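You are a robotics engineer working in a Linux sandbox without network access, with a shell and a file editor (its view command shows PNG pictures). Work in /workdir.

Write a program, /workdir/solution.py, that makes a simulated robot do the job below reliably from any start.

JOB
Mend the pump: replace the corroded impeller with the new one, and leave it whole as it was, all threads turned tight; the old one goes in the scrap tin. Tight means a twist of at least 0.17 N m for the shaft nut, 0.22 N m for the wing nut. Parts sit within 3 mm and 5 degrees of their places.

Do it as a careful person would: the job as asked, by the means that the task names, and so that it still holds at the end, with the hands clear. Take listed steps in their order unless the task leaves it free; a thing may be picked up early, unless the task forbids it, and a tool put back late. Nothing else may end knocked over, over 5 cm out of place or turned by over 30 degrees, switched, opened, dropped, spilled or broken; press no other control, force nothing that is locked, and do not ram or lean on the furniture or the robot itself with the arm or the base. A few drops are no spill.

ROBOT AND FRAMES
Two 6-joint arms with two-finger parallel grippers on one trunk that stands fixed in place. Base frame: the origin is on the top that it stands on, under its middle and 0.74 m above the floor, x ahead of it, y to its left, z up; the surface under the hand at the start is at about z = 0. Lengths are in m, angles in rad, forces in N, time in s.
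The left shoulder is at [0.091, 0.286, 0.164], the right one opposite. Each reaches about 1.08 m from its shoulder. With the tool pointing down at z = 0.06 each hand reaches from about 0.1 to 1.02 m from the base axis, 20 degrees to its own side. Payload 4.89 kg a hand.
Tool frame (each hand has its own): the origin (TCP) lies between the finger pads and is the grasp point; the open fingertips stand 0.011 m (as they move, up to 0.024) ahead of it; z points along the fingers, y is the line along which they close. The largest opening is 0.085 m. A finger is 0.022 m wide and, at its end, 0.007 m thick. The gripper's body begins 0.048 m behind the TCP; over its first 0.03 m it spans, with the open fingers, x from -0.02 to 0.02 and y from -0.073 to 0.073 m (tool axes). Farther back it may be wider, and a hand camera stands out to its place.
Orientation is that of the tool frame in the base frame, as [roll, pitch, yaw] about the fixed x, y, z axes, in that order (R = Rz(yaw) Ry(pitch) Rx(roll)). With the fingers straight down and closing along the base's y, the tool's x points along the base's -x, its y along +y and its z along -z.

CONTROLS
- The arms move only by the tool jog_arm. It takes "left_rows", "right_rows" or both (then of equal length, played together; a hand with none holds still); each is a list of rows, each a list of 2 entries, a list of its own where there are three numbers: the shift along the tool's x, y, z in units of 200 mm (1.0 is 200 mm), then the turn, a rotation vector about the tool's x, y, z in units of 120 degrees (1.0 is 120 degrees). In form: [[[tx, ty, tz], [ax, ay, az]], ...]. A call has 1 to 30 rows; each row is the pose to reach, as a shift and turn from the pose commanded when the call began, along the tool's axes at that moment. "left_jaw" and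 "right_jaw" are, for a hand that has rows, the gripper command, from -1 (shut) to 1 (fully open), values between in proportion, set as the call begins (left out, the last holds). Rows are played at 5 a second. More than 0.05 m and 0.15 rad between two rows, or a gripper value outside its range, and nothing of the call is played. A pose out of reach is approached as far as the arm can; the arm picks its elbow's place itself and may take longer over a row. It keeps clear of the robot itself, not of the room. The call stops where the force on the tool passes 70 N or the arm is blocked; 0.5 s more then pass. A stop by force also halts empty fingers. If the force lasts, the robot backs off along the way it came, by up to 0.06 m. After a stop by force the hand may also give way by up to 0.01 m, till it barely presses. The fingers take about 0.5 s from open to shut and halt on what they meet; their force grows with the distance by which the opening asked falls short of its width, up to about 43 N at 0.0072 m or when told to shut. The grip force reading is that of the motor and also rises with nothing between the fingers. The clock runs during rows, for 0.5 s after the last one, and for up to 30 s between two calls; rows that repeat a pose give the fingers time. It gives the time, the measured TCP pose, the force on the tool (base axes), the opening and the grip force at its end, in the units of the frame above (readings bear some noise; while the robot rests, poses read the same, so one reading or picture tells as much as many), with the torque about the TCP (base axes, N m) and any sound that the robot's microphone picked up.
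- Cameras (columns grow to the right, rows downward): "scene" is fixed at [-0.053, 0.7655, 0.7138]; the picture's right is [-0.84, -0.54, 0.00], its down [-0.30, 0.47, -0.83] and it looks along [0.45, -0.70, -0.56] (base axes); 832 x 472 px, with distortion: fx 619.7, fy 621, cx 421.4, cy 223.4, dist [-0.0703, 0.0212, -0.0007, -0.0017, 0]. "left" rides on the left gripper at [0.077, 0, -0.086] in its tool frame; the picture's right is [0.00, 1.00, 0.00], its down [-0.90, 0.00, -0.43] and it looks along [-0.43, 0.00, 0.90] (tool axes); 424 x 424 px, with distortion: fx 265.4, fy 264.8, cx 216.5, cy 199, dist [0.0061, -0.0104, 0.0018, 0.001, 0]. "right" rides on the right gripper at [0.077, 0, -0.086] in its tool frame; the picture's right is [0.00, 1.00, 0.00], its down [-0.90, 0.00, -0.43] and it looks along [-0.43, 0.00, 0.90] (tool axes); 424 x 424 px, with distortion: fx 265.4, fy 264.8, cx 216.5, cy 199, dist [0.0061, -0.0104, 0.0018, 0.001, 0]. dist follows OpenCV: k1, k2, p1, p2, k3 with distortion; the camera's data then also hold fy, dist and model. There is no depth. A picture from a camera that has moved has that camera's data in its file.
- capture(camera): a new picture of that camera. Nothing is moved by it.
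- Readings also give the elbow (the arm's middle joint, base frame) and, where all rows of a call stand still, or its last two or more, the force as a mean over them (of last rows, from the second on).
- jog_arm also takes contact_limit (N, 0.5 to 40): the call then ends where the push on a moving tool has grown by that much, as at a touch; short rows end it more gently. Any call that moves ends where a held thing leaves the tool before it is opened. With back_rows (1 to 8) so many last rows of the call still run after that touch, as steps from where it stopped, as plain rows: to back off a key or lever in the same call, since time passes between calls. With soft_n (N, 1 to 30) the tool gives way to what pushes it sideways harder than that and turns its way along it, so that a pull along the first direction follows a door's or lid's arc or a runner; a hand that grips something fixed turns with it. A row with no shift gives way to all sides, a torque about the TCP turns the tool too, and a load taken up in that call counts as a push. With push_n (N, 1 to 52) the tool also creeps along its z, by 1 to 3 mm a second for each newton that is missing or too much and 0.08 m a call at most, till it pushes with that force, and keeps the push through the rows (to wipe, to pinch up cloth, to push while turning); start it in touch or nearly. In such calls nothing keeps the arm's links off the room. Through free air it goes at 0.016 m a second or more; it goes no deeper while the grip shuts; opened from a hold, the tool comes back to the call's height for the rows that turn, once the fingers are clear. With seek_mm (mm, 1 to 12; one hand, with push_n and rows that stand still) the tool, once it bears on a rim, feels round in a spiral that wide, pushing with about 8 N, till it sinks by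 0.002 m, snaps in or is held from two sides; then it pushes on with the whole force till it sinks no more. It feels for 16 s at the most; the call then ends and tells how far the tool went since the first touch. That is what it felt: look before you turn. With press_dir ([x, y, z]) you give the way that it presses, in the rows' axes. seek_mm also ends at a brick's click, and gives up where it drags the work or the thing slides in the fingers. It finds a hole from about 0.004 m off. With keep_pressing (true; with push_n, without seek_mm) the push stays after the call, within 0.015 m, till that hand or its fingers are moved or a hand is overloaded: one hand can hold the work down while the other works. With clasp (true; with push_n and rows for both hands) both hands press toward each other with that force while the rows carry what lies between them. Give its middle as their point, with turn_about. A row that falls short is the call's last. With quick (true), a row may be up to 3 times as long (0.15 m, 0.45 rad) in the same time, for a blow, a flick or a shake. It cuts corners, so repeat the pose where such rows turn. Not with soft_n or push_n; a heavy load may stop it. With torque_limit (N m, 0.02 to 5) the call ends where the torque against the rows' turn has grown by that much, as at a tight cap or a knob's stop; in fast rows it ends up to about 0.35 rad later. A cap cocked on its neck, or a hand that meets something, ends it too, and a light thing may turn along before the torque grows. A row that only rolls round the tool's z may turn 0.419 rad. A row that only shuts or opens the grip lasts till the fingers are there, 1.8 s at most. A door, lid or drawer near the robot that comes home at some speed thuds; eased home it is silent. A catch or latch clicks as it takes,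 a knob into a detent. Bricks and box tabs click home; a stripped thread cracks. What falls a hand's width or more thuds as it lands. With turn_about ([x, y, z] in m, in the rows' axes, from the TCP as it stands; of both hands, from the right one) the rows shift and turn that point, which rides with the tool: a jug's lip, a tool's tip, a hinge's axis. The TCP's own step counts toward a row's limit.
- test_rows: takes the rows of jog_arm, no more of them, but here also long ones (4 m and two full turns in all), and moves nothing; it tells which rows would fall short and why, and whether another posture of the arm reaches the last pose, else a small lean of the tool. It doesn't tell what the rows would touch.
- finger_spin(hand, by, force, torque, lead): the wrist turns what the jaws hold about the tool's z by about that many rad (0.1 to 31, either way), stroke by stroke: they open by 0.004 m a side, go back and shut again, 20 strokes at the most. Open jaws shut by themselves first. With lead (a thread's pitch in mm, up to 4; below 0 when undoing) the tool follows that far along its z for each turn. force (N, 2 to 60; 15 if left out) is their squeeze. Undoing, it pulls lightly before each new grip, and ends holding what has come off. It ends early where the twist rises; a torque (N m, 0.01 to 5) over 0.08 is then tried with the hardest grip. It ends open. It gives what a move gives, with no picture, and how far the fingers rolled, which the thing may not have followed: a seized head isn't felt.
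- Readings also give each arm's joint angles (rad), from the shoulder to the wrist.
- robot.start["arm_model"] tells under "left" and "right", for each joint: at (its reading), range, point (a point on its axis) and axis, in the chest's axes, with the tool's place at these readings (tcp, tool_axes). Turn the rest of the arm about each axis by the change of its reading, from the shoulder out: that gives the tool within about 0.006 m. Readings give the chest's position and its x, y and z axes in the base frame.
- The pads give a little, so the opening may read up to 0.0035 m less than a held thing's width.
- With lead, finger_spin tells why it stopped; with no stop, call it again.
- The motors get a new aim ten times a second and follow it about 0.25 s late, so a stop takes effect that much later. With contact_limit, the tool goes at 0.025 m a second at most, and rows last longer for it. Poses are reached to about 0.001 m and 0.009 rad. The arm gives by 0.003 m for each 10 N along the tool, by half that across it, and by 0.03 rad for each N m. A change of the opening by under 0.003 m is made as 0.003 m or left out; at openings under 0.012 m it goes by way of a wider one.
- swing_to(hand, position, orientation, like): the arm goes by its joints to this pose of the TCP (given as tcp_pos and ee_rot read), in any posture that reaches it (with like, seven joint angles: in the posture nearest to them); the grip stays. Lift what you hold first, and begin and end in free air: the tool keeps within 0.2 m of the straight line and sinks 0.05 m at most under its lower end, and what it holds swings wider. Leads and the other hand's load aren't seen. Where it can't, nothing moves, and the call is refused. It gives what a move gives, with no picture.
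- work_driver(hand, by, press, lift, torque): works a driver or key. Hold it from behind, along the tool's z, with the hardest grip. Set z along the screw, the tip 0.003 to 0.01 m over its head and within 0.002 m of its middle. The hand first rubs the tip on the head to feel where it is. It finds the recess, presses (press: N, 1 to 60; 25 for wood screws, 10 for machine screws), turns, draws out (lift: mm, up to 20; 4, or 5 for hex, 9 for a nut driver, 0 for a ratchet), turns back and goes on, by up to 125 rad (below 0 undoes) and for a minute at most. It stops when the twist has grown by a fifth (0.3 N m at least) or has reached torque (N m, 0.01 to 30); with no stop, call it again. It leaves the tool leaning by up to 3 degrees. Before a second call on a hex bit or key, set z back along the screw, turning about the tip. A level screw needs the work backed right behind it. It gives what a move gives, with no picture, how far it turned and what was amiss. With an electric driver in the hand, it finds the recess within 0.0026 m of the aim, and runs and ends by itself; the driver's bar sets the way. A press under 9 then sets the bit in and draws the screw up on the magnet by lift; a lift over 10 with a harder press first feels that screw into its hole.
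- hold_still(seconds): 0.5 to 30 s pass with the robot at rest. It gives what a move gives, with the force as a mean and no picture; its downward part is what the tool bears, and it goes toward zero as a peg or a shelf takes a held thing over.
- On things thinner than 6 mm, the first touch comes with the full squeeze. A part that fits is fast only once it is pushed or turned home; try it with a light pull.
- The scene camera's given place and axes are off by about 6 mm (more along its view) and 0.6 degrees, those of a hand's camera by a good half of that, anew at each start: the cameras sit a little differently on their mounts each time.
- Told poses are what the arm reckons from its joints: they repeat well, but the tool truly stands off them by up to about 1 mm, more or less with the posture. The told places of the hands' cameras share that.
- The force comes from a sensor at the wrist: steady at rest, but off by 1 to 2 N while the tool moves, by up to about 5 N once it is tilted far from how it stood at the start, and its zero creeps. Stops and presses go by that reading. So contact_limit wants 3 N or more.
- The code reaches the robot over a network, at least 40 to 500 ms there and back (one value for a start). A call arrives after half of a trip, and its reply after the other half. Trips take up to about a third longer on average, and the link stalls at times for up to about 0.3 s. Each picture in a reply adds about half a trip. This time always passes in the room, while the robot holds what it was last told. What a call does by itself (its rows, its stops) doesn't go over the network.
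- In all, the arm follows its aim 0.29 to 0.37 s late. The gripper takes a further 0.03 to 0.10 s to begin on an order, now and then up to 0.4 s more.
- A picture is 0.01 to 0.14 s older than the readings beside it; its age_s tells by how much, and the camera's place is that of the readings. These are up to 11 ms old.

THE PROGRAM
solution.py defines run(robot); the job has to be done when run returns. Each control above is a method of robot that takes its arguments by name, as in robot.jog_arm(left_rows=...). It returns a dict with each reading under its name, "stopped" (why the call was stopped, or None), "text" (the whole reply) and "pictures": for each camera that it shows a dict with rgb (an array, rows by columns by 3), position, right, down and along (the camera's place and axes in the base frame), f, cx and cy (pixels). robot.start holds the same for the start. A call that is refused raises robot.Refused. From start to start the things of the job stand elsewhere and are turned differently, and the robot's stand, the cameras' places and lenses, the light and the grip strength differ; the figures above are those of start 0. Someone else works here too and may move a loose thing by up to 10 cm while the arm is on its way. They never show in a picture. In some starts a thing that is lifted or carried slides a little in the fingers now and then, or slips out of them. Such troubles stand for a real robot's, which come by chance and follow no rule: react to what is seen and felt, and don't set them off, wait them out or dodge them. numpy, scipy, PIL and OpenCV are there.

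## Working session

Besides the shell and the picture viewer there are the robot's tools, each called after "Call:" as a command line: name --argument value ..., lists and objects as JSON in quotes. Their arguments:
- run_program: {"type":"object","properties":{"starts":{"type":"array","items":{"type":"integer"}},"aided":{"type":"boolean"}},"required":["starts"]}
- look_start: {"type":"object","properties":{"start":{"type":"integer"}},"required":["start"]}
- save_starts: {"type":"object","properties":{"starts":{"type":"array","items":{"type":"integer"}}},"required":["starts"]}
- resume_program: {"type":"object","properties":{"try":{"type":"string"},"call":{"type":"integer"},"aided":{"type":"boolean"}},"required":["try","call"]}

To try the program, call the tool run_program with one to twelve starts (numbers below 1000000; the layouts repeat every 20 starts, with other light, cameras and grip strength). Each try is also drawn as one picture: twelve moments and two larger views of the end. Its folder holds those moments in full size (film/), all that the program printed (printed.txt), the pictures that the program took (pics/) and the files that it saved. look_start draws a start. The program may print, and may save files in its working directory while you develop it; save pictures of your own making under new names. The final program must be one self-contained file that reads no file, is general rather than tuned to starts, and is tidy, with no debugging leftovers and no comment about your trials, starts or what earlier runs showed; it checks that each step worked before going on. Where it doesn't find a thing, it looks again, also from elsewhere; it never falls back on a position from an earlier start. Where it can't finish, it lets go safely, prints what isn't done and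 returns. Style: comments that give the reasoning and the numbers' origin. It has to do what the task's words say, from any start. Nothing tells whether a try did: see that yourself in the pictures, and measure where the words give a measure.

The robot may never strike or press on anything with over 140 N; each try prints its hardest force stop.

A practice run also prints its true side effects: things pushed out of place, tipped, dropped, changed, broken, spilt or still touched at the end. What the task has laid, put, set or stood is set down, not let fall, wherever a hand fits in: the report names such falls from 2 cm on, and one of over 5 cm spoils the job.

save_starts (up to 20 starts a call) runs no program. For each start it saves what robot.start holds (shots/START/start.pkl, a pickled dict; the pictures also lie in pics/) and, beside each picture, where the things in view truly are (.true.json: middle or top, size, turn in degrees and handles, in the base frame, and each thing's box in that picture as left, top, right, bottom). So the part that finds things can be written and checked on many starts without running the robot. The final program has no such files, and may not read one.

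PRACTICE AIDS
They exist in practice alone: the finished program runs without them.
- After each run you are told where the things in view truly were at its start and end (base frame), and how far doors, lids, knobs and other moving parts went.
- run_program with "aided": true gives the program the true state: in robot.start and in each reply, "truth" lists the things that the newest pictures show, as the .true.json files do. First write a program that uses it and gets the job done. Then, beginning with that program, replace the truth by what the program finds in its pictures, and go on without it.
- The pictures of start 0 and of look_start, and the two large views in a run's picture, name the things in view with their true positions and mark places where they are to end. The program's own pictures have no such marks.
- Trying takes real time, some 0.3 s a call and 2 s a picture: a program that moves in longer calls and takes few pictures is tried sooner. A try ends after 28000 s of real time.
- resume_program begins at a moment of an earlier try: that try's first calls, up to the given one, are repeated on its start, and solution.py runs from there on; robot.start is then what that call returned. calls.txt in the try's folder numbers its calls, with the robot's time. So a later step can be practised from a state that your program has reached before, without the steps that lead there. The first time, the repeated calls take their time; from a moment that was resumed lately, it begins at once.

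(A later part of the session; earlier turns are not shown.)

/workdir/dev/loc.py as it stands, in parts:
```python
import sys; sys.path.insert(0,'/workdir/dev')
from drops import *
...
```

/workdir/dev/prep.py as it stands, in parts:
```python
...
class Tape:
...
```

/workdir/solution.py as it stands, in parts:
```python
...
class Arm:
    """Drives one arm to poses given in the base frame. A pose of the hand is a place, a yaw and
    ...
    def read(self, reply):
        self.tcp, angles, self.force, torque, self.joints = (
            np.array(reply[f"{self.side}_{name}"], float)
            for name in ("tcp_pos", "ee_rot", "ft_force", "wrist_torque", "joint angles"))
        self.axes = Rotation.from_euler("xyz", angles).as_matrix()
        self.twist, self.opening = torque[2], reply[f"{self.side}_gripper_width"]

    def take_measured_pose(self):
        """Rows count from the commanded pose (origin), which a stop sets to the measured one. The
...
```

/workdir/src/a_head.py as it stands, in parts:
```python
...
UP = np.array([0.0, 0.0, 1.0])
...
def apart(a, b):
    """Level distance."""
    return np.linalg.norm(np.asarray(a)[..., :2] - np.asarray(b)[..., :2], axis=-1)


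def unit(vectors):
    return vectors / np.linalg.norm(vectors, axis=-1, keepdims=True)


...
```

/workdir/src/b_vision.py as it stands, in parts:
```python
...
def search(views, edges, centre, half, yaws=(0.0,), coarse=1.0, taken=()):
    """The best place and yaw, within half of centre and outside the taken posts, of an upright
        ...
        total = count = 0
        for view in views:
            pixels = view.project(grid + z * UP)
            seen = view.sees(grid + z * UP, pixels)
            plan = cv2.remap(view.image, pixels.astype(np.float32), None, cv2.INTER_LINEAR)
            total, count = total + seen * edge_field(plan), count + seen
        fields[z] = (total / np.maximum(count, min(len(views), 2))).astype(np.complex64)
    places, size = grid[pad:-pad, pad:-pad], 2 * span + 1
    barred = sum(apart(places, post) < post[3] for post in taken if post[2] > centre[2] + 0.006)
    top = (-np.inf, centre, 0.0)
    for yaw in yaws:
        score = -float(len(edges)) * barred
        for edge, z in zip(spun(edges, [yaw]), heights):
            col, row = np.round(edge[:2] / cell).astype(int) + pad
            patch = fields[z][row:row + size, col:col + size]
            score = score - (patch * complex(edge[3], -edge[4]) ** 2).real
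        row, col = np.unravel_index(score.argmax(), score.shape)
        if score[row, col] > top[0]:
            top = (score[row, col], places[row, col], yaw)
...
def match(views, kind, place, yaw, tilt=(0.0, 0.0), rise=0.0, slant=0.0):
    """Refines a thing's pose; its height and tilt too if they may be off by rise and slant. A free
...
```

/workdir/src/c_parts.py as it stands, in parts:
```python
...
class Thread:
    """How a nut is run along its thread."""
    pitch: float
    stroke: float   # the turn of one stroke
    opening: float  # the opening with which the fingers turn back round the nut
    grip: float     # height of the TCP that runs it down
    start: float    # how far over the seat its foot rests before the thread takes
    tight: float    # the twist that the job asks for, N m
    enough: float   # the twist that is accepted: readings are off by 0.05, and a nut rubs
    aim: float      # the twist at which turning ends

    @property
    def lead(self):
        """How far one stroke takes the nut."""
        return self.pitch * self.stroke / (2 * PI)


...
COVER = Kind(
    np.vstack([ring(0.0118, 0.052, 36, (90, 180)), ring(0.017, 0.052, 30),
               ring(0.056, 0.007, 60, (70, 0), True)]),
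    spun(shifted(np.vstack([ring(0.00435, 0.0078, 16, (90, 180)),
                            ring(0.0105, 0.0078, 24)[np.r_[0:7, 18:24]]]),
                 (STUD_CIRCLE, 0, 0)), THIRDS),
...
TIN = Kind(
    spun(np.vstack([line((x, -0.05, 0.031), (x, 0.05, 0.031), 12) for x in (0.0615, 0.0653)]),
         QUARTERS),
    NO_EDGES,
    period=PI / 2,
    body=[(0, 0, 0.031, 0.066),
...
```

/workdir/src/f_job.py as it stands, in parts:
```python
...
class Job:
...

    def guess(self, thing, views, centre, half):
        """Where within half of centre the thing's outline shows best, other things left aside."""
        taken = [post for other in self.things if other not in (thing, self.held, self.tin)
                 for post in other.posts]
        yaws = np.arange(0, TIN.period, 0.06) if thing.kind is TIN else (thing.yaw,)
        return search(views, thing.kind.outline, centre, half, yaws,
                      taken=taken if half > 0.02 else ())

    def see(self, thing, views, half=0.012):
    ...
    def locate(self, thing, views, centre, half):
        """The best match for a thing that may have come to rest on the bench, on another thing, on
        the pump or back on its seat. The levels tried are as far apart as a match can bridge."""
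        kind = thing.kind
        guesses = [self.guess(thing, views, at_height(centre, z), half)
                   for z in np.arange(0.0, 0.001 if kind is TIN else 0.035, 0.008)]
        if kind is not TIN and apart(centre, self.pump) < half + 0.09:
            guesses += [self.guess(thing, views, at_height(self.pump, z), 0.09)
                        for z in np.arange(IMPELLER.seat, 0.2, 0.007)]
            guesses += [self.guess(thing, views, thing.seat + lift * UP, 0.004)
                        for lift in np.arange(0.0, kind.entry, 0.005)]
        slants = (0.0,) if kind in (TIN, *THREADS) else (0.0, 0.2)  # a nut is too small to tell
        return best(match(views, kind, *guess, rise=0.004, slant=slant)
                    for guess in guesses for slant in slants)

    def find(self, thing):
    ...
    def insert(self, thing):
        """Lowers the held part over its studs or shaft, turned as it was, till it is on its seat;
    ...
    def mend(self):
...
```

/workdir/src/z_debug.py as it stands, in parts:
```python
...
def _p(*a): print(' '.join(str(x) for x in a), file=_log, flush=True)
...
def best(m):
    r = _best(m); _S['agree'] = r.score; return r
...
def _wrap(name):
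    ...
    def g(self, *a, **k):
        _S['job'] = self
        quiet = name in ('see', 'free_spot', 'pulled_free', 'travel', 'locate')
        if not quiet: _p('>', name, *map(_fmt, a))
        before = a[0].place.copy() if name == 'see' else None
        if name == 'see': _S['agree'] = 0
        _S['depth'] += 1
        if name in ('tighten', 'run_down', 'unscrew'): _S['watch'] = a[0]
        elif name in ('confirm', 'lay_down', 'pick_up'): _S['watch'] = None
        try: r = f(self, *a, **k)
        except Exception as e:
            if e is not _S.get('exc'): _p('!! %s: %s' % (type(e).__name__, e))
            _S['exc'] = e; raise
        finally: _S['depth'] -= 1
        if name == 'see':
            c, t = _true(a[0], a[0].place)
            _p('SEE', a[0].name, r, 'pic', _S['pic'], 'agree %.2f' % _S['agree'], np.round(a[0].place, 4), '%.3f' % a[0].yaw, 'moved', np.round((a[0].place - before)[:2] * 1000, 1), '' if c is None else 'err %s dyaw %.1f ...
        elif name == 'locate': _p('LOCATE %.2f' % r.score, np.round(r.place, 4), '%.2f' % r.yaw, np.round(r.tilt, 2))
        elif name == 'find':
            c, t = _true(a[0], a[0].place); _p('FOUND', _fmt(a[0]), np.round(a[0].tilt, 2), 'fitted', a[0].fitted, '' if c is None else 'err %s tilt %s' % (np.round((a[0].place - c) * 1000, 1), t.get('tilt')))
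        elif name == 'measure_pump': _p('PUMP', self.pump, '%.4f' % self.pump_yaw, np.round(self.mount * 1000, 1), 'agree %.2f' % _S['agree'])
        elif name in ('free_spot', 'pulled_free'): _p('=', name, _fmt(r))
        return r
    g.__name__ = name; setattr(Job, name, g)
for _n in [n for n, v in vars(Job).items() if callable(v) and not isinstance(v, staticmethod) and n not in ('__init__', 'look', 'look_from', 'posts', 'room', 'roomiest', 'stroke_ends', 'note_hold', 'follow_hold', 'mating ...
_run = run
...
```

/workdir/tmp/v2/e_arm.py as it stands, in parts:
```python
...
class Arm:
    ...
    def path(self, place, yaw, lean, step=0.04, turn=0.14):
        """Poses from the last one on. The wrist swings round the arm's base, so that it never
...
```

```bash
cd /workdir; python - <<'E'
def sub(p, old, new):
    s=open(p).read(); assert s.count(old)==1, (p, old, s.count(old)); open(p,'w').write(s.replace(old,new))
sub('src/a_head.py', '''def unit(vectors):''', '''def inside(places, posts):
    """Whether a foot at these places would be well inside any of the posts (x, y, top, radius)."""
    return np.any([(apart(places, post) < post[3]) & (places[..., 2] < post[2] - 0.006)
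                   for post in posts], 0)


def unit(vectors):''')
sub('src/b_vision.py', '''    barred = sum(apart(places, post) < post[3] for post in taken if post[2] > centre[2] + 0.006)
    top = (-np.inf, centre, 0.0)
''', '''    barred, top = inside(places, taken), (-np.inf, centre, 0.0)
''')
sub('src/f_job.py', '''    def guess(self, thing, views, centre, half):
        """Where within half of centre the thing's outline shows best, other things left aside."""
        taken = [post for other in self.things if other not in (thing, self.held, self.tin)
                 for post in other.posts]
        yaws = np.arange(0, TIN.period, 0.06) if thing.kind is TIN else (thing.yaw,)
        return search(views, thing.kind.outline, centre, half, yaws,
                      taken=taken if half > 0.02 else ())
''', '''    def others(self, thing):
        """The posts of the other parts, whose hubs and rims can look just like this thing's."""
        return [post for other in self.things if other not in (thing, self.held, self.tin)
                for post in other.posts]

    def guess(self, thing, views, centre, half):
        """Where within half of centre the thing's outline shows best."""
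        yaws = np.arange(0, TIN.period, 0.06) if thing.kind is TIN else (thing.yaw,)
        return search(views, thing.kind.outline, centre, half, yaws,
                      taken=self.others(thing) if half > 0.02 else ())
''')
sub('src/f_job.py', '''        return best(match(views, kind, *guess, rise=0.004, slant=slant)
                    for guess in guesses for slant in slants)
''', '''        matches = [match(views, kind, *guess, rise=0.004, slant=slant)
                   for guess in guesses for slant in slants]
        # A match may creep onto another part. Only on its own seat does a part enclose others.
        return best(found if thing.over_seat(found.place)
                    or not inside(found.place, self.others(thing)) else found._replace(score=0.0)
                    for found in matches)
''')
sub('src/c_parts.py', '''    @property
    def fitted(self):
        """Whether it is on its studs or shaft, if not all the way."""
        return self.place[2] > 0.1 and apart(self.place, self.seat) < 0.004
''', '''    def over_seat(self, place):
        """Whether at this place it is on its studs or shaft, if not all the way."""
        return (self.seat is not None and apart(place, self.seat) < 0.004
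                and place[2] > self.kind.seat - 0.004)

    @property
    def fitted(self):
        return self.over_seat(self.place)
''')
sub('src/z_debug.py', "'take', 'guess',", "'take', 'others', 'guess',")
E
cat > dev/x_drop.py <<'E'

# ---- experiment: let parts slip at random moments of their carries; the program has to recover by itself
_D = {'left': None, 'rng': None}
P_EARLY, P_MID = 0.55, 0.25
_play = Arm.play
def play(self, poses, opening=None, **options):
    job = _S['job']
    if _D['left'] is not None and job and job.held and self.side == 'left' and opening is None and poses[-1][0][2] > self.aim[2] - 0.001 and abs(poses[-1][1] - self.yaw) + np.linalg.norm(poses[-1][0] - self.aim) > 0.01 and sys._getframe(2).f_code.co_name != 'takes_thread':
        if _D['left'] < len(poses) - 1:
            k = _D['left']; _D['left'] = None
            if k: _play(self, poses[:k], **options)
            _p('DROP', job.held.name, 'from', np.round(self.tcp, 3), 'rel', np.round(self.tcp - job.pump, 3)[:2])
            _play(self, poses[k:k + 3], min(self.opening + 0.02, 0.085))
            _play(self, [(self.aim + 0.03 * UP, self.yaw, self.lean)]); _play(self, [(self.aim, self.yaw, self.lean)] * 2, 0.0)
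            self.take_measured_pose()
            return 'the held thing left the tool (staged)'
        _D['left'] -= len(poses) - 1
    return _play(self, poses, opening, **options)
Arm.play = play
_persist = Job.persist
def persist(job, step, thing):
    if _D['rng'] is None: _D['rng'] = np.random.default_rng(int(job.arm.eye[0] * 1e7) + int(job.pump[0] * 1e6))
    rng = _D['rng']; u = rng.random()
    _D['left'] = None if step.__name__ == 'tighten' else int(rng.integers(1, 5)) if u < P_EARLY else int(rng.integers(5, 26)) if u < P_EARLY + P_MID and thing.kind is not COVER else None
    _persist(job, step, thing); _D['left'] = None
Job.persist = persist
E
./build.sh; cat dev/x_drop.py >> solution.py; awk 'length>100{print FILENAME": "FNR": "length}' src/[a-f]*.py; cat dev/tape.py; cat dev/prep.py | head -40
```

```text
1431 ../solution.py
import pickle, sys, numpy as np
from scipy.spatial.transform import Rotation
np.set_printoptions(precision=4, suppress=True, linewidth=200)
def tape(run):
    out = []
    with open('/workdir/runs/%s/tape.pkl' % run, 'rb') as fh:
        while True:
            try: out.append(pickle.load(fh))
            except EOFError: return out
def show(run, a, b, name):
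    T = tape(run); y0 = None
    for n in range(a, b + 1):
        f, r = T[n]
        if 'left_tcp_pos' not in r: continue
        tcp = np.array(r['left_tcp_pos']); R = Rotation.from_euler('xyz', r['left_ee_rot']).as_matrix(); yaw = np.degrees(np.arctan2(-R[0, 1], R[1, 1]))
        ts = [t for t in r.get('truth') or [] if t['name'] == name]
        t = min(ts, key=lambda t: np.linalg.norm(np.array(t['centre']) - tcp)) if ts else {}
        print(n, tcp, 'hand %.0f' % yaw, 'part', t.get('yaw'), t.get('centre'), 'tilt', t.get('tilt'), 'F', r['left_ft_force'], 'T', r['left_wrist_torque'], 'w', r['left_gripper_width'], 'S' if r.get('stopped') else '')
if __name__ == '__main__': show(sys.argv[1], int(sys.argv[2]), int(sys.argv[3]), sys.argv[4] if len(sys.argv) > 4 else 'wing nut')
# replays prepare() offline from a run's tape
import sys, os, pickle, glob
exec(open('/workdir/solution.py').read().split('# ======================================================================= development')[0])
np.set_printoptions(precision=3, suppress=True, linewidth=200)
class Tape:
    class Refused(Exception): pass
    def __init__(s, run):
        s.fh = open('/workdir/runs/%s/tape.pkl' % run, 'rb'); s.start = pickle.load(s.fh)[1]
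    def __getattr__(s, f):
        def call(**kw):
            g, rep = pickle.load(s.fh); assert g == f
            if f == 'capture': rep['pictures']['left']['rgb'] = cv2.imdecode(rep['pictures']['left']['rgb'], 1)
            s.truth = rep.get('truth'); return rep
        return call
def prepared(run):
    job = Job(Tape(run)); parts, old, new = job.prepare(); new.seat, new.seat_yaw = old.seat, old.seat_yaw
    return job, parts, old, new
def layouts():
    out = {}
    for d in sorted(glob.glob('/workdir/runs/01[4-9]_start*')): out.setdefault(int(d.split('start')[1]) % 20, d.split('/')[-1])
    return dict(sorted(out.items()))
if __name__ == '__main__':
    ims = []
    for k, run in layouts().items():
        job, parts, old, new = prepared(run)
        berths = [p.berth for p in parts]
        for p in parts: p.place, p.berth = p.berth, None
        old.place = at_height(job.tin.place, 0.004)
        pose, room = job.roomiest(job.grips(new), new)
        up = [g for g in job.grips(new) if g[2] == 0]
        try: spot = job.free_spot(new)
        except GiveUp: spot = None
        print(k, run, 'new', new.place[:2], 'lean %.1f room %.3f upright %.3f' % (pose[2], room, job.roomiest(up, new)[1]), 'spot', spot, 'parts', [round(job.roomiest([g for g in job.grips(p) if g[2] == 0], p)[1], 3) for p in parts], flush=True)
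        top = (job.bench.free < 0).sum(-1)
        im = cv2.applyColorMap((top * 17).astype(np.uint8), cv2.COLORMAP_JET); im[top == 0] = 255
        ok = job.in_reach(job.bench.spots); im[(top == 0) & ~ok] = 200; im[(top == 0) & ok & (job.bench.free[..., -1] <= 0.11)] = (200, 255, 255)
        im = np.ascontiguousarray(cv2.resize(im[::-1, ::-1], None, fx=2.5, fy=2.5, interpolation=cv2.INTER_NEAREST))
        px = lambda p: (int((129.5 - (p[1] + 0.55) / 0.01) * 2.5), int((104.5 - (p[0] + 0.2) / 0.01) * 2.5))
        for t in job.things: cv2.circle(im, px(t.place), int(t.kind.radius * 250), (0, 120, 0) if t in parts else (0, 0, 0), 1)
        cv2.putText(im, str(k), (5, 20), 0, 0.7, (255, 255, 255), 2); ims.append(im)
```

```bash
cd /workdir; cat > dev/replay.py <<'E'
# replay.py RUN LAST_CALL : runs the present code offline on a run's tape, printing what locate finds
import sys; sys.path.insert(0, '/workdir/dev')
from prep import *
class End(Exception): pass
class Upto(Tape):
    n = 0
    def __getattr__(s, f):
        call = Tape.__getattr__(s, f)
        def g(**kw):
            s.n += 1
            if s.n > int(sys.argv[2]): raise End
            return call(**kw)
        return g
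_loc = Job.locate
def locate(job, thing, *a):
    r = _loc(job, thing, *a); print(job.robot.n, thing.name, 'LOCATE %.2f' % r.score, r.place, r.tilt, flush=True); return r
Job.locate = locate
job = Job(Upto(sys.argv[1]))
try: job.mend()
except (End, AssertionError, GiveUp) as e: print('end', job.robot.n, repr(e))
E
python dev/replay.py 017_start60 259 & python dev/replay.py 017_start74 308; wait
```

```text
281 shaft nut LOCATE 0.47 [0.615 0.136 0.006] [ 0. -0.]
288 shaft nut LOCATE 0.43 [0.613 0.141 0.01 ] [-0. -0.]
259 new impeller LOCATE 0.79 [ 0.263 -0.03   0.001] [ 0. -0.]
307 shaft nut LOCATE 0.55 [ 0.29  -0.157  0.03 ] [-0. -0.]
end 309 End()
end 260 End()
```

Call:
run_program --starts '[80,82,84,87,89,91,92,93]' --aided true

```text
start 80: the program ran to its end; ended at 1748 s after 884 calls; force stops 0; side effects: none; picture: runs/018_start80/film.png
truly, at the start (base frame, m): new impeller middle [0.264, -0.03, 0.013], turned 110.0 degrees; diffuser plate middle [0.29, 0.15, 0.162], turned -90.0 degrees; pump cover middle [0.304, 0.15, 0.181], turned -90.0 degrees; shaft nut middle [0.29, 0.15, 0.165], turned -90.0 degrees; wing nut middle [0.364, 0.15, 0.174], turned -90.0 degrees; wing nut middle [0.253, 0.214, 0.174], turned -90.0 degrees; wing nut middle [0.253, 0.086, 0.174], turned -90.0 degrees; scrap tin top [0.28, -0.195, 0.004], turned -90.0 degrees; leaflet middle [0.531, -0.176, 0.133], turned -106.0 degrees
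truly, at the end (base frame, m): pump cover middle [0.305, 0.151, 0.181], turned -90.0 degrees; wing nut middle [0.364, 0.15, 0.174], turned 18.0 degrees; wing nut middle [0.253, 0.214, 0.174], turned 33.0 degrees; wing nut middle [0.253, 0.086, 0.174], turned 10.0 degrees; corroded impeller middle [0.281, -0.194, 0.017], turned -90.0 degrees; scrap tin top [0.28, -0.195, 0.004], turned -90.0 degrees
The pump is mended.
t 1747.6 calls 884

start 82: the program ran to its end; ended at 928 s after 441 calls; force stops 0; side effects: none; picture: runs/018_start82/film.png
truly, at the start (base frame, m): new impeller middle [0.203, 0.095, 0.013], turned 154.0 degrees; diffuser plate middle [0.34, 0.1, 0.162], turned -90.0 degrees; pump cover middle [0.354, 0.1, 0.181], turned -90.0 degrees; shaft nut middle [0.34, 0.1, 0.165], turned -90.0 degrees; wing nut middle [0.414, 0.1, 0.174], turned -90.0 degrees; wing nut middle [0.303, 0.164, 0.174], turned -90.0 degrees; wing nut middle [0.303, 0.036, 0.174], turned -90.0 degrees; scrap tin top [0.227, -0.069, 0.004], turned -75.0 degrees; leaflet middle [0.59, -0.11, 0.133], turned -89.0 degrees
truly, at the end (base frame, m): new impeller middle [0.203, 0.095, 0.013], turned 154.0 degrees; diffuser plate middle [0.39, -0.13, 0.014], turned -90.0 degrees; pump cover middle [0.465, 0.3, 0.026], turned -90.0 degrees; shaft nut middle [0.311, 0.091, 0.151], turned 67.0 degrees; wing nut middle [0.27, -0.25, 0.011], turned 96.0 degrees; wing nut middle [0.641, 0.37, 0.011], turned 49.0 degrees; corroded impeller middle [0.34, 0.1, 0.144], turned -83.0 degrees; scrap tin top [0.227, -0.069, 0.004], turned -75.0 degrees; scrap tin middle [0.227, -0.069, 0.015], turned -75.0 degrees
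Stopped: the fingers did not close on the shaft nut. Not done: take off the shaft nut; throw out the corroded impeller; put on the new impeller; put on the shaft nut; tighten the shaft nut; put on the diffuser plate; put on the cover; put on the wing nut 1; put on the wing nut 2; put on the wing nut 3; tighten the wing nut 1; tighten the wing nut 2; tighten the wing nut 3.
t 927.6 calls 441

start 84: the program ran to its end; ended at 263 s after 131 calls; force stops 0; side effects: none; picture: runs/018_start84/film.png
truly, at the start (base frame, m): new impeller middle [0.392, 0.001, 0.013], turned -99.0 degrees; pump cover middle [0.354, 0.15, 0.181], turned -90.0 degrees; shaft nut middle [0.34, 0.15, 0.165], turned -90.0 degrees; wing nut middle [0.414, 0.15, 0.174], turned -90.0 degrees; wing nut middle [0.303, 0.214, 0.174], turned -90.0 degrees; wing nut middle [0.303, 0.086, 0.174], turned -90.0 degrees; scrap tin top [0.33, -0.195, 0.004], turned -90.0 degrees; leaflet middle [0.592, -0.18, 0.133], turned -97.0 degrees
truly, at the end (base frame, m): new impeller middle [0.392, 0.001, 0.013], turned -99.0 degrees; diffuser plate middle [0.34, 0.15, 0.162], turned -90.0 degrees; pump cover middle [0.354, 0.15, 0.181], turned -90.0 degrees; shaft nut middle [0.34, 0.15, 0.165], turned -90.0 degrees; wing nut middle [0.384, 0.049, 0.007], turned 4.0 degrees; wing nut middle [0.303, 0.214, 0.174], turned -90.0 degrees; wing nut middle [0.303, 0.086, 0.174], turned -90.0 degrees; scrap tin top [0.33, -0.195, 0.004], turned -90.0 degrees
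Stopped: a pose is out of reach. Not done: take off the wing nut 1; take off the wing nut 2; take off the wing nut 3; take off the cover; take off the diffuser plate; take off the shaft nut; throw out the corroded impeller; put on the new impeller; put on the shaft nut; tighten the shaft nut; put on the diffuser plate; put on the cover; put on the wing nut 1; put on the wing nut 2; put on the wing nut 3; tighten the wing nut 1; tighten the wing nut 2; tighten the wing nut 3.
t 262.6 calls 131

start 87: the program ran to its end; ended at 1100 s after 510 calls; force stops 0; side effects: none; picture: runs/018_start87/film.png
truly, at the start (base frame, m): new impeller middle [0.34, 0.016, 0.013], turned 142.0 degrees; diffuser plate middle [0.29, 0.15, 0.162], turned -90.0 degrees; pump cover middle [0.304, 0.15, 0.181], turned -90.0 degrees; wing nut middle [0.364, 0.15, 0.174], turned -90.0 degrees; wing nut middle [0.253, 0.214, 0.174], turned -90.0 degrees; wing nut middle [0.253, 0.086, 0.174], turned -90.0 degrees; scrap tin top [0.225, -0.144, 0.004], turned -83.0 degrees; leaflet middle [0.545, -0.054, 0.133], turned -79.0 degrees
truly, at the end (base frame, m): new impeller middle [0.29, 0.15, 0.144], turned -2.0 degrees; pump cover middle [0.435, 0.341, 0.026], turned -89.0 degrees; shaft nut middle [0.309, -0.318, 0.008], turned -34.0 degrees; wing nut middle [0.408, 0.547, 0.011], turned -126.0 degrees; wing nut middle [0.55, 0.54, 0.011], turned 49.0 degrees; scrap tin middle [0.225, -0.144, 0.015], turned -83.0 degrees
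Stopped: a pose is out of reach. Not done: put on the shaft nut; tighten the shaft nut; put on the diffuser plate; put on the cover; put on the wing nut 1; put on the wing nut 2; put on the wing nut 3; tighten the wing nut 1; tighten the wing nut 2; tighten the wing nut 3.
t 1100.2 calls 510

start 89: the program ran to its end; ended at 1800 s after 888 calls; force stops 0; side effects: none; picture: runs/018_start89/film.png
truly, at the start (base frame, m): new impeller middle [0.498, 0.146, 0.013], turned -88.0 degrees; diffuser plate middle [0.34, 0.15, 0.162], turned -90.0 degrees; pump cover middle [0.354, 0.15, 0.181], turned -90.0 degrees; shaft nut middle [0.34, 0.15, 0.165], turned -90.0 degrees; wing nut middle [0.414, 0.15, 0.174], turned -90.0 degrees; wing nut middle [0.303, 0.214, 0.174], turned -90.0 degrees; wing nut middle [0.303, 0.086, 0.174], turned -90.0 degrees; scrap tin top [0.33, -0.195, 0.004], turned -90.0 degrees; leaflet middle [0.573, -0.195, 0.133], turned -101.0 degrees
truly, at the end (base frame, m): diffuser plate middle [0.34, 0.15, 0.162], turned -93.0 degrees; pump cover middle [0.355, 0.15, 0.181], turned -90.0 degrees; shaft nut middle [0.34, 0.15, 0.165], turned -165.0 degrees; wing nut middle [0.414, 0.15, 0.174], turned -158.0 degrees; wing nut middle [0.303, 0.214, 0.174], turned -140.0 degrees; wing nut middle [0.303, 0.086, 0.174], turned -164.0 degrees; corroded impeller middle [0.33, -0.195, 0.017], turned -86.0 degrees; scrap tin top [0.33, -0.195, 0.004], turned -90.0 degrees
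The pump is mended.
t 1799.6 calls 888

start 91: the program ran to its end; ended at 2054 s after 928 calls; force stops 6, the hardest at 85 N; side effects: none; picture: runs/018_start91/film.png
truly, at the start (base frame, m): new impeller middle [0.019, 0.112, 0.013], turned -23.0 degrees; diffuser plate middle [0.24, 0.2, 0.162], turned -90.0 degrees; pump cover middle [0.254, 0.2, 0.181], turned -90.0 degrees; shaft nut middle [0.24, 0.2, 0.165], turned -90.0 degrees; wing nut middle [0.314, 0.2, 0.174], turned -90.0 degrees; wing nut middle [0.203, 0.264, 0.174], turned -90.0 degrees; wing nut middle [0.203, 0.136, 0.174], turned -90.0 degrees; scrap tin top [0.226, -0.023, 0.004], turned 179.0 degrees; leaflet middle [0.474, 0.076, 0.133], turned -93.0 degrees; scrap tin middle [0.226, -0.023, 0.015], turned 179.0 degrees
truly, at the end (base frame, m): pump cover middle [0.254, 0.2, 0.181], turned -90.0 degrees; wing nut middle [0.314, 0.2, 0.174], turned 21.0 degrees; wing nut middle [0.203, 0.264, 0.174], turned -143.0 degrees; wing nut middle [0.203, 0.136, 0.174], turned -166.0 degrees; corroded impeller middle [0.225, -0.024, 0.017], turned -90.0 degrees; scrap tin top [0.226, -0.023, 0.004], turned 179.0 degrees; scrap tin middle [0.226, -0.023, 0.015], turned 179.0 degrees; leaflet middle [0.475, 0.076, 0.133], turned -93.0 degrees
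The pump is mended.
t 2054.0 calls 928

start 92: the program ran to its end; ended at 1329 s after 666 calls; force stops 0; side effects: turbine worn was dropped, not set down; picture: runs/018_start92/film.png
truly, at the start (base frame, m): new impeller middle [0.146, -0.009, 0.013], turned 173.0 degrees; diffuser plate middle [0.19, 0.15, 0.162], turned -90.0 degrees; pump cover middle [0.204, 0.15, 0.181], turned -90.0 degrees; wing nut middle [0.264, 0.15, 0.174], turned -90.0 degrees; wing nut middle [0.153, 0.214, 0.174], turned -90.0 degrees; wing nut middle [0.153, 0.086, 0.174], turned -90.0 degrees; scrap tin top [0.18, -0.195, 0.004], turned -90.0 degrees; leaflet middle [0.447, -0.17, 0.133], turned -79.0 degrees
truly, at the end (base frame, m): new impeller middle [0.144, -0.009, 0.013], turned 173.0 degrees; diffuser plate middle [0.26, -0.065, 0.014], turned -70.0 degrees; pump cover middle [0.405, 0.19, 0.026], turned -90.0 degrees; wing nut middle [0.538, 0.288, 0.011], turned -168.0 degrees; wing nut middle [0.33, 0.309, 0.011], turned 114.0 degrees; corroded impeller middle [0.212, 0.004, 0.018], turned -122.0 degrees
Stopped: the fingers did not close on the corroded impeller. Not done: throw out the corroded impeller; put on the new impeller; put on the shaft nut; tighten the shaft nut; put on the diffuser plate; put on the cover; put on the wing nut 1; put on the wing nut 2; put on the wing nut 3; tighten the wing nut 1; tighten the wing nut 2; tighten the wing nut 3.
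t 1328.7 calls 666

start 93: the program ran to its end; ended at 1675 s after 828 calls; force stops 0; side effects: none; picture: runs/018_start93/film.png
truly, at the start (base frame, m): new impeller middle [0.329, -0.003, 0.013], turned -165.0 degrees; diffuser plate middle [0.29, 0.15, 0.162], turned -90.0 degrees; pump cover middle [0.304, 0.15, 0.181], turned -90.0 degrees; shaft nut middle [0.29, 0.15, 0.165], turned -90.0 degrees; wing nut middle [0.364, 0.15, 0.174], turned -90.0 degrees; wing nut middle [0.253, 0.214, 0.174], turned -90.0 degrees; wing nut middle [0.253, 0.086, 0.174], turned -90.0 degrees; scrap tin top [0.202, -0.138, 0.004], turned 89.0 degrees; leaflet middle [0.538, -0.07, 0.133], turned -99.0 degrees
truly, at the end (base frame, m): pump cover middle [0.305, 0.15, 0.181], turned -90.0 degrees; shaft nut middle [0.29, 0.15, 0.165], turned -116.0 degrees; wing nut middle [0.364, 0.15, 0.174], turned -162.0 degrees; wing nut middle [0.253, 0.214, 0.174], turned -146.0 degrees; wing nut middle [0.253, 0.086, 0.174], turned 12.0 degrees; corroded impeller middle [0.206, -0.137, 0.017], turned -90.0 degrees; scrap tin top [0.202, -0.138, 0.004], turned 89.0 degrees; scrap tin middle [0.202, -0.138, 0.015], turned 89.0 degrees; leaflet middle [0.538, -0.07, 0.133], turned -99.0 degrees
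The pump is mended.
t 1675.1 calls 828
```

```bash
cd /workdir; cat > dev/rec.py <<'E'
import re, glob, sys
for f in sorted(glob.glob('/workdir/runs/%s*/log.txt' % sys.argv[1])):
    print(f.split('/')[-2]); out = []; n = 0
    for l in open(f):
        m = re.match(r'#(\d+)', l)
        if m: n = int(m[1])
        l = re.sub(r'\s+', ' ', l).strip()
        if l.startswith('DROP'): out.append('#%d ' % n + re.sub(r'from \[ ?\S+ \S+ (\S+?) ?\]', r'z\1', l[5:]))
        elif l.startswith('!!') and 'staged' not in l: out.append('#%d   ' % n + l[:90].replace('Setback: ', ''))
        elif l.startswith('LOCATE') and out: out[-1] += ' L' + l.split()[1]
        elif l.startswith('FOUND'):
            m = re.search(r'\[ ?(\S+) (\S+) (\S+?) ?\] \S+> (\[.*?\]) fitted (\w+) ?(.*)', l)
            if not out: out.append('')
            out[-1] += ' => z%s %s %s %s' % (m[3], m[4] if re.search('[1-9]', m[4]) else '', 'F' if m[5] == 'True' else '', m[6])
    print('\n'.join('  ' + o for o in out[:int(sys.argv[2]) if len(sys.argv) > 2 else 99]))
E
python dev/rec.py 018 24
```

```text
018_start80
  #64 wing nut 1 z0.223 rel [0.074 0. ] L0.49 => z0.1705  F err [-0.3 -0.4 -0.5] tilt 0
  #128 wing nut 2 z0.223 rel [-0.037 0.064] L0.53 => z0.1705  F err [-0.2 -0. -0.5] tilt 0
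  #209 cover z0.229 rel [ 0. -0.] L0.74 => z0.155  F err [-0.7 0.4 0. ] tilt 0
  #246 diffuser plate z0.207 rel [-0. 0.] L0.90 => z0.1485  F err [ 0. -0.1 0.5] tilt 0
  #301 shaft nut z0.225 rel [ 0. -0.] L0.88 => z0.1635  F err [-0.2 -0.2 0.5] tilt 0
  #367 new impeller z0.186 rel [-0.026 -0.18 ] L0.81 => z0.   err [-0.2 -0.3 0. ] tilt 0
  #406 shaft nut z0.206 rel [0.249 0.371] L0.88 => z0.   err [-0.6 -0.1 0. ] tilt 0
  #488 diffuser plate z0.12 rel [0.05 0.171] L0.94 => z0.   err [-0.3 0.1 0. ] tilt 0
  #525 cover z0.108 rel [0.199 0.04 ] L0.91 => z0.   err [-0.4 0.2 0. ] tilt 0
  #562 wing nut 1 z0.076 rel [0.2 0.248] L0.46 => z0.   err [-0.6 0.3 0. ] tilt 0
  #585   !! stopped in row 10 (left hand): the held thing left the tool; the commanded pos L0.45 => z0.   err [-0.1 -0.7 0. ] tilt 0
  #648 wing nut 2 z0.226 rel [0.119 0.318] L0.48 => z0.   err [-0.4 -0.1 0. ] tilt 0
  #713 wing nut 3 z0.246 rel [ 0.08 -0.039] L0.21 L0.38 => z0.0226   err [-0.4 0. 0.6] tilt 0
  #742   !! the wing nut 3 is not held square
018_start82
  #66 wing nut 1 z0.298 rel [0.103 0.009] L0.48 => z0.   err [-0.3 -0.5 0. ] tilt 0
  #189 cover z0.226 rel [-0.001 0. ] L0.74 => z0.155  F err [-0.6 0.1 0. ] tilt 0
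  #260   !! stopped in row 5 (left hand): the held thing left the tool; the commanded pose L0.67 => z0.1407   err [ 1. -2.1 8.7] tilt 148
  #275   !! the hand met something on its way L0.66 => z0.1434   err [ 0.2 -1.4 11.4] tilt 148
  #290   !! the hand met something on its way L0.67 => z0.1415   err [ 1. -1.4 9.5] tilt 148
  #307   !! the hand met something on its way L0.69 => z0.142   err [ 0.8 -1.7 10. ] tilt 148
  #322   !! the hand met something on its way L0.64 L0.55 L0.84 L0.53 => z0.1474   err [ 2.5 -4.9 15.4] tilt 148
  #372   !! the fingers did not close on the shaft nut L0.69 => z0.143   err [ 0.4 -0.3 12. ] tilt 136
  #388   !! the fingers did not close on the shaft nut L0.52 L0.52 L0.51 L0.52 => z0.1407   err [-7.6 72.4 6.7] tilt 102
  #439   !! the fingers did not close on the shaft nut
  #439   !! GiveUp: the fingers did not close on the shaft nut
018_start84
  #65 wing nut 1 z0.259 rel [ 0.074 -0.001] L0.38 => z0.1295   err [-13.4 15.3 -33.5] tilt 0 L0.23 L0.22 L0.23
  #117   !! a pose is out of reach
  #119   !! a pose is out of reach
  #121   !! a pose is out of reach
  #123   !! a pose is out of reach
  #125   !! a pose is out of reach
  #127   !! a pose is out of reach
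  #129   !! a pose is out of reach
  #129   !! GiveUp: a pose is out of reach
018_start87
  #64 wing nut 1 z0.216 rel [ 0.075 -0. ] L0.51 => z0.1703  F err [-0.4 0.1 -0.7] tilt 0
  #128 wing nut 2 z0.238 rel [-0.037 0.064] L0.71 => z0.1709  F err [-0.4 0.1 -0.1] tilt 0
  #209 cover z0.216 rel [-0.001 0. ] L0.74 => z0.155  F err [-0.6 0.2 0. ] tilt 0
  #246 diffuser plate z0.188 rel [0. 0.001] L0.90 => z0.1485  F err [-0.4 0.4 0.5] tilt 0
  #301 shaft nut z0.218 rel [ 0. -0.] L0.88 => z0.1634  F err [-0.4 -0.1 0.4] tilt 0
  #342 corroded impeller z0.181 rel [ 0.001 -0. ] L0.86 => z0.131  F err [-0.6 0.1 0. ] tilt 0
  #385 new impeller z0.076 rel [ 0.051 -0.133] L0.82 => z0.   err [-1. 0.4 0. ] tilt 0
  #404   !! the hand met something on its way L0.82 => z0.   err [-0.9 0.4 0. ] tilt 0
  #420   !! the hand met something on its way L0.80 => z0.   err [-0.9 0.4 0. ] tilt 0
  #438   !! stopped in row 5 (left hand): the held thing left the tool; the commanded pose L0.81 => z0.   err [-0.7 -0.5 0. ] tilt 0
  #456   !! the new impeller is not held square
  #490 shaft nut z0.076 rel [ 0.023 -0.47 ]
  #496   !! a pose is out of reach
  #498   !! a pose is out of reach
  #500   !! a pose is out of reach
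  #502   !! a pose is out of reach
  #504   !! a pose is out of reach
  #506   !! a pose is out of reach
  #508   !! a pose is out of reach
  #508   !! GiveUp: a pose is out of reach
018_start89
  #148 wing nut 3 z0.238 rel [ 0.186 -0.057] L0.40 => z0.   err [-0.6 -0.4 0. ] tilt 0
  #199 diffuser plate z0.192 rel [-0. -0.] L0.89 => z0.1485  F err [-0.8 -0.1 0.5] tilt 0
  #269 corroded impeller z0.181 rel [0.001 0. ] L0.84 => z0.131  F err [-0.5 0. 0. ] tilt 0
  #312 new impeller z0.088 rel [ 0.157 -0.004] L0.82 => z0.   err [-0.6 -0.5 0. ] tilt 0
  #334   !! stopped in row 6 (left hand): the held thing left the tool; the commanded pose L0.82 => z0.   err [-0. 0.2 0. ] tilt 0
  #354   !! stopped in row 6 (left hand): the held thing left the tool; the commanded pose L0.79 => z0.   err [-0.7 -0. 0. ] tilt 0
  #390 shaft nut z0.052 rel [0.081 0.329] L0.80 => z0.   err [-1.1 -0.6 0. ] tilt 0
  #472 diffuser plate z0.071 rel [-0.159 -0.001] L0.87 => z0.   err [-0.5 0.4 0. ] tilt 0
  #509 cover z0.095 rel [-0.16 -0.161] L0.92 => z0.   err [-0.5 0.7 0. ] tilt 0
  #546 wing nut 1 z0.051 rel [0.121 0.2 ] L0.39 => z0.   err [0. 0.2 0. ] tilt 0
  #610 wing nut 2 z0.05 rel [0.241 0.13 ] L0.45 => z0.   err [-0.2 -0.7 0. ] tilt 0
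  #675 wing nut 3 z0.225 rel [ 0.076 -0.074] L0.44 => z0.1698   err [ 3.2 -1.8 6.8] tilt 0
  #696   !! the fingers did not close on the wing nut 3 L0.23 L0.25 L0.27 L0.41 => z0.   err [-0.2 0.4 0. ] tilt 0
  #748   !! the wing nut 3 is not held square
018_start91
  #65 wing nut 1 z0.238 rel [0.203 0.122] L0.45 => z0.   err [-0.9 0.6 0. ] tilt 0
  #129 wing nut 2 z0.224 rel [-0.037 0.065] L0.56 => z0.1701  F err [-0.4 0.8 -0.9] tilt 0
  #150   !! stopped in row 8 (left hand): the force on the tool passed its limit at 80 N ( L0.55 => z0.1705  F err [-0.3 0.5 -0.5] tilt 0
  #168   !! stopped in row 8 (left hand): the force on the tool passed its limit at 85 N ( L0.56 => z0.1707  F err [-0.3 0.5 -0.3] tilt 0
  #186   !! stopped in row 8 (left hand): the force on the tool passed its limit at 81 N ( L0.56 => z0.1702  F err [-0.1 0.7 0.2] tilt 0
  #204   !! stopped in row 9 (left hand): the force on the tool passed its limit at 77 N ( L0.56 => z0.1702  F err [-0.2 0.7 -0.8] tilt 0
  #222   !! stopped in row 8 (left hand): the force on the tool passed its limit at 80 N ( L0.54 => z0.1702  F err [-0.3 0.9 -0.8] tilt 0
  #240   !! stopped in row 8 (left hand): the force on the tool passed its limit at 80 N ( L0.57 => z0.17  F err [-0.3 0.7 0. ] tilt 0
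  #303 wing nut 3 z0.223 rel [-0.037 -0.064] L0.50 => z0.1698  F err [-0. 0.6 -1.2] tilt 0
  #342 cover z0.221 rel [ 0. -0.] L0.75 => z0.155  F err [-0.6 1. 0. ] tilt 0
  #379 diffuser plate z0.192 rel [ 0. -0.] L0.91 => z0.1485  F err [-0.2 0.4 0.5] tilt 0
  #449 corroded impeller z0.173 rel [-0.001 -0. ] L0.85 => z0.131  F err [-0.7 0.2 0. ] tilt 0
  #581 diffuser plate z0.071 rel [0.109 0.169] L0.94 => z0.   err [-0.3 0.4 0. ] tilt 0
  #605   !! the diffuser plate has slid in the fingers
  #637 cover z0.108 rel [ 0. -0.411] L0.93 => z0.   err [1.9 1.2 0. ] tilt 0
  #674 wing nut 1 z0.038 rel [0.24 0.2 ] L0.36 => z0.   err [-0.8 0.6 0. ] tilt 0
  #740 wing nut 2 z0.076 rel [0.33 0.23] L0.38 => z0.   err [-1.2 -0.2 0. ] tilt 0
018_start92
  #64 wing nut 1 z0.223 rel [0.074 0. ] L0.49 => z0.1707  F err [ 0.1 0. -0.3] tilt 0
  #204 diffuser plate z0.186 rel [0.001 0.001] L0.91 => z0.1485  F err [-0.4 -0.1 0.5] tilt 0
  #259 shaft nut z0.217 rel [0. 0.] L0.93 => z0.1634  F err [0.3 0.2 0.4] tilt 0
  #303 corroded impeller z0.234 rel [ 0.011 -0.066] L0.31 L0.29 L0.46 L0.49 => z0.131  F err [-18.8 146.3 157. ] tilt 138
  #356   !! the fingers did not close on the corroded impeller L0.49 L0.45 L0.50 L0.46 => z0.131  F err [-18.2 145.8 157. ] tilt 138
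  #406   !! the fingers did not close on the corroded impeller L0.50 L0.48 L0.48 L0.48 => z0.1347  F err [-19.9 144.9 160.7] tilt 138
  #456   !! the fingers did not close on the corroded impeller L0.49 L0.47 L0.49 L0.47 => z0.131  F err [-18.5 146.2 157. ] tilt 138
  #506   !! the fingers did not close on the corroded impeller L0.44 L0.47 L0.48 L0.48 => z0.131  F err [-18.7 146.9 157. ] tilt 138
  #556   !! the fingers did not close on the corroded impeller L0.48 L0.50 L0.49 L0.49 => z0.131  F err [-18.4 145.8 157. ] tilt 138
  #606   !! the fingers did not close on the corroded impeller L0.47 L0.44 L0.48 L0.49 => z0.1305   err [-18.1 144.9 156.5] tilt 138
  #664   !! the fingers did not close on the corroded impeller
  #664   !! GiveUp: the fingers did not close on the corroded impeller
018_start93
  #106 wing nut 2 z0.239 rel [0.133 0.184] L0.46 => z0.   err [-0.2 0.1 0. ] tilt 0
  #172 wing nut 3 z0.279 rel [0.224 0.013] L0.46 => z0.   err [-0. 0.1 0. ] tilt 0
  #260 shaft nut z0.21 rel [0. 0.001] L0.94 => z0.1634  F err [ 0. -0.1 0.4] tilt 0
  #301 corroded impeller z0.186 rel [-0. -0.] L0.84 => z0.131  F err [-0.3 -0.3 0. ] tilt 0
  #343 new impeller z0.064 rel [ 0.039 -0.152] L0.85 => z0.   err [ 0.1 -0.3 0. ] tilt 0
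  #362   !! the fingers did not close on the new impeller L0.81 => z0.   err [ 0.3 -0.3 0. ] tilt 0
  #399 shaft nut z0.24 rel [0.217 0.138] L0.91 => z0.   err [-0.2 0.2 0. ] tilt 0
  #481 diffuser plate z0.058 rel [0.17 0.08] L0.94 => z0.   err [-0.1 -0.1 0. ] tilt 0
  #518 cover z0.083 rel [0.059 0.2 ] L0.91 => z0.   err [-0.2 -0.1 0. ] tilt 0
  #555 wing nut 1 z0.038 rel [0.27 0.22] L0.41 => z0.   err [ 0.2 -0.2 0. ] tilt 0
  #619 wing nut 2 z0.05 rel [0.2 0.351] L0.41 => z0.   err [0.3 0.1 0. ] tilt 0
  #682 wing nut 3 z0.037 rel [0.33 0.11] L0.37 => z0.   err [0.1 0.1 0. ] tilt 0
```

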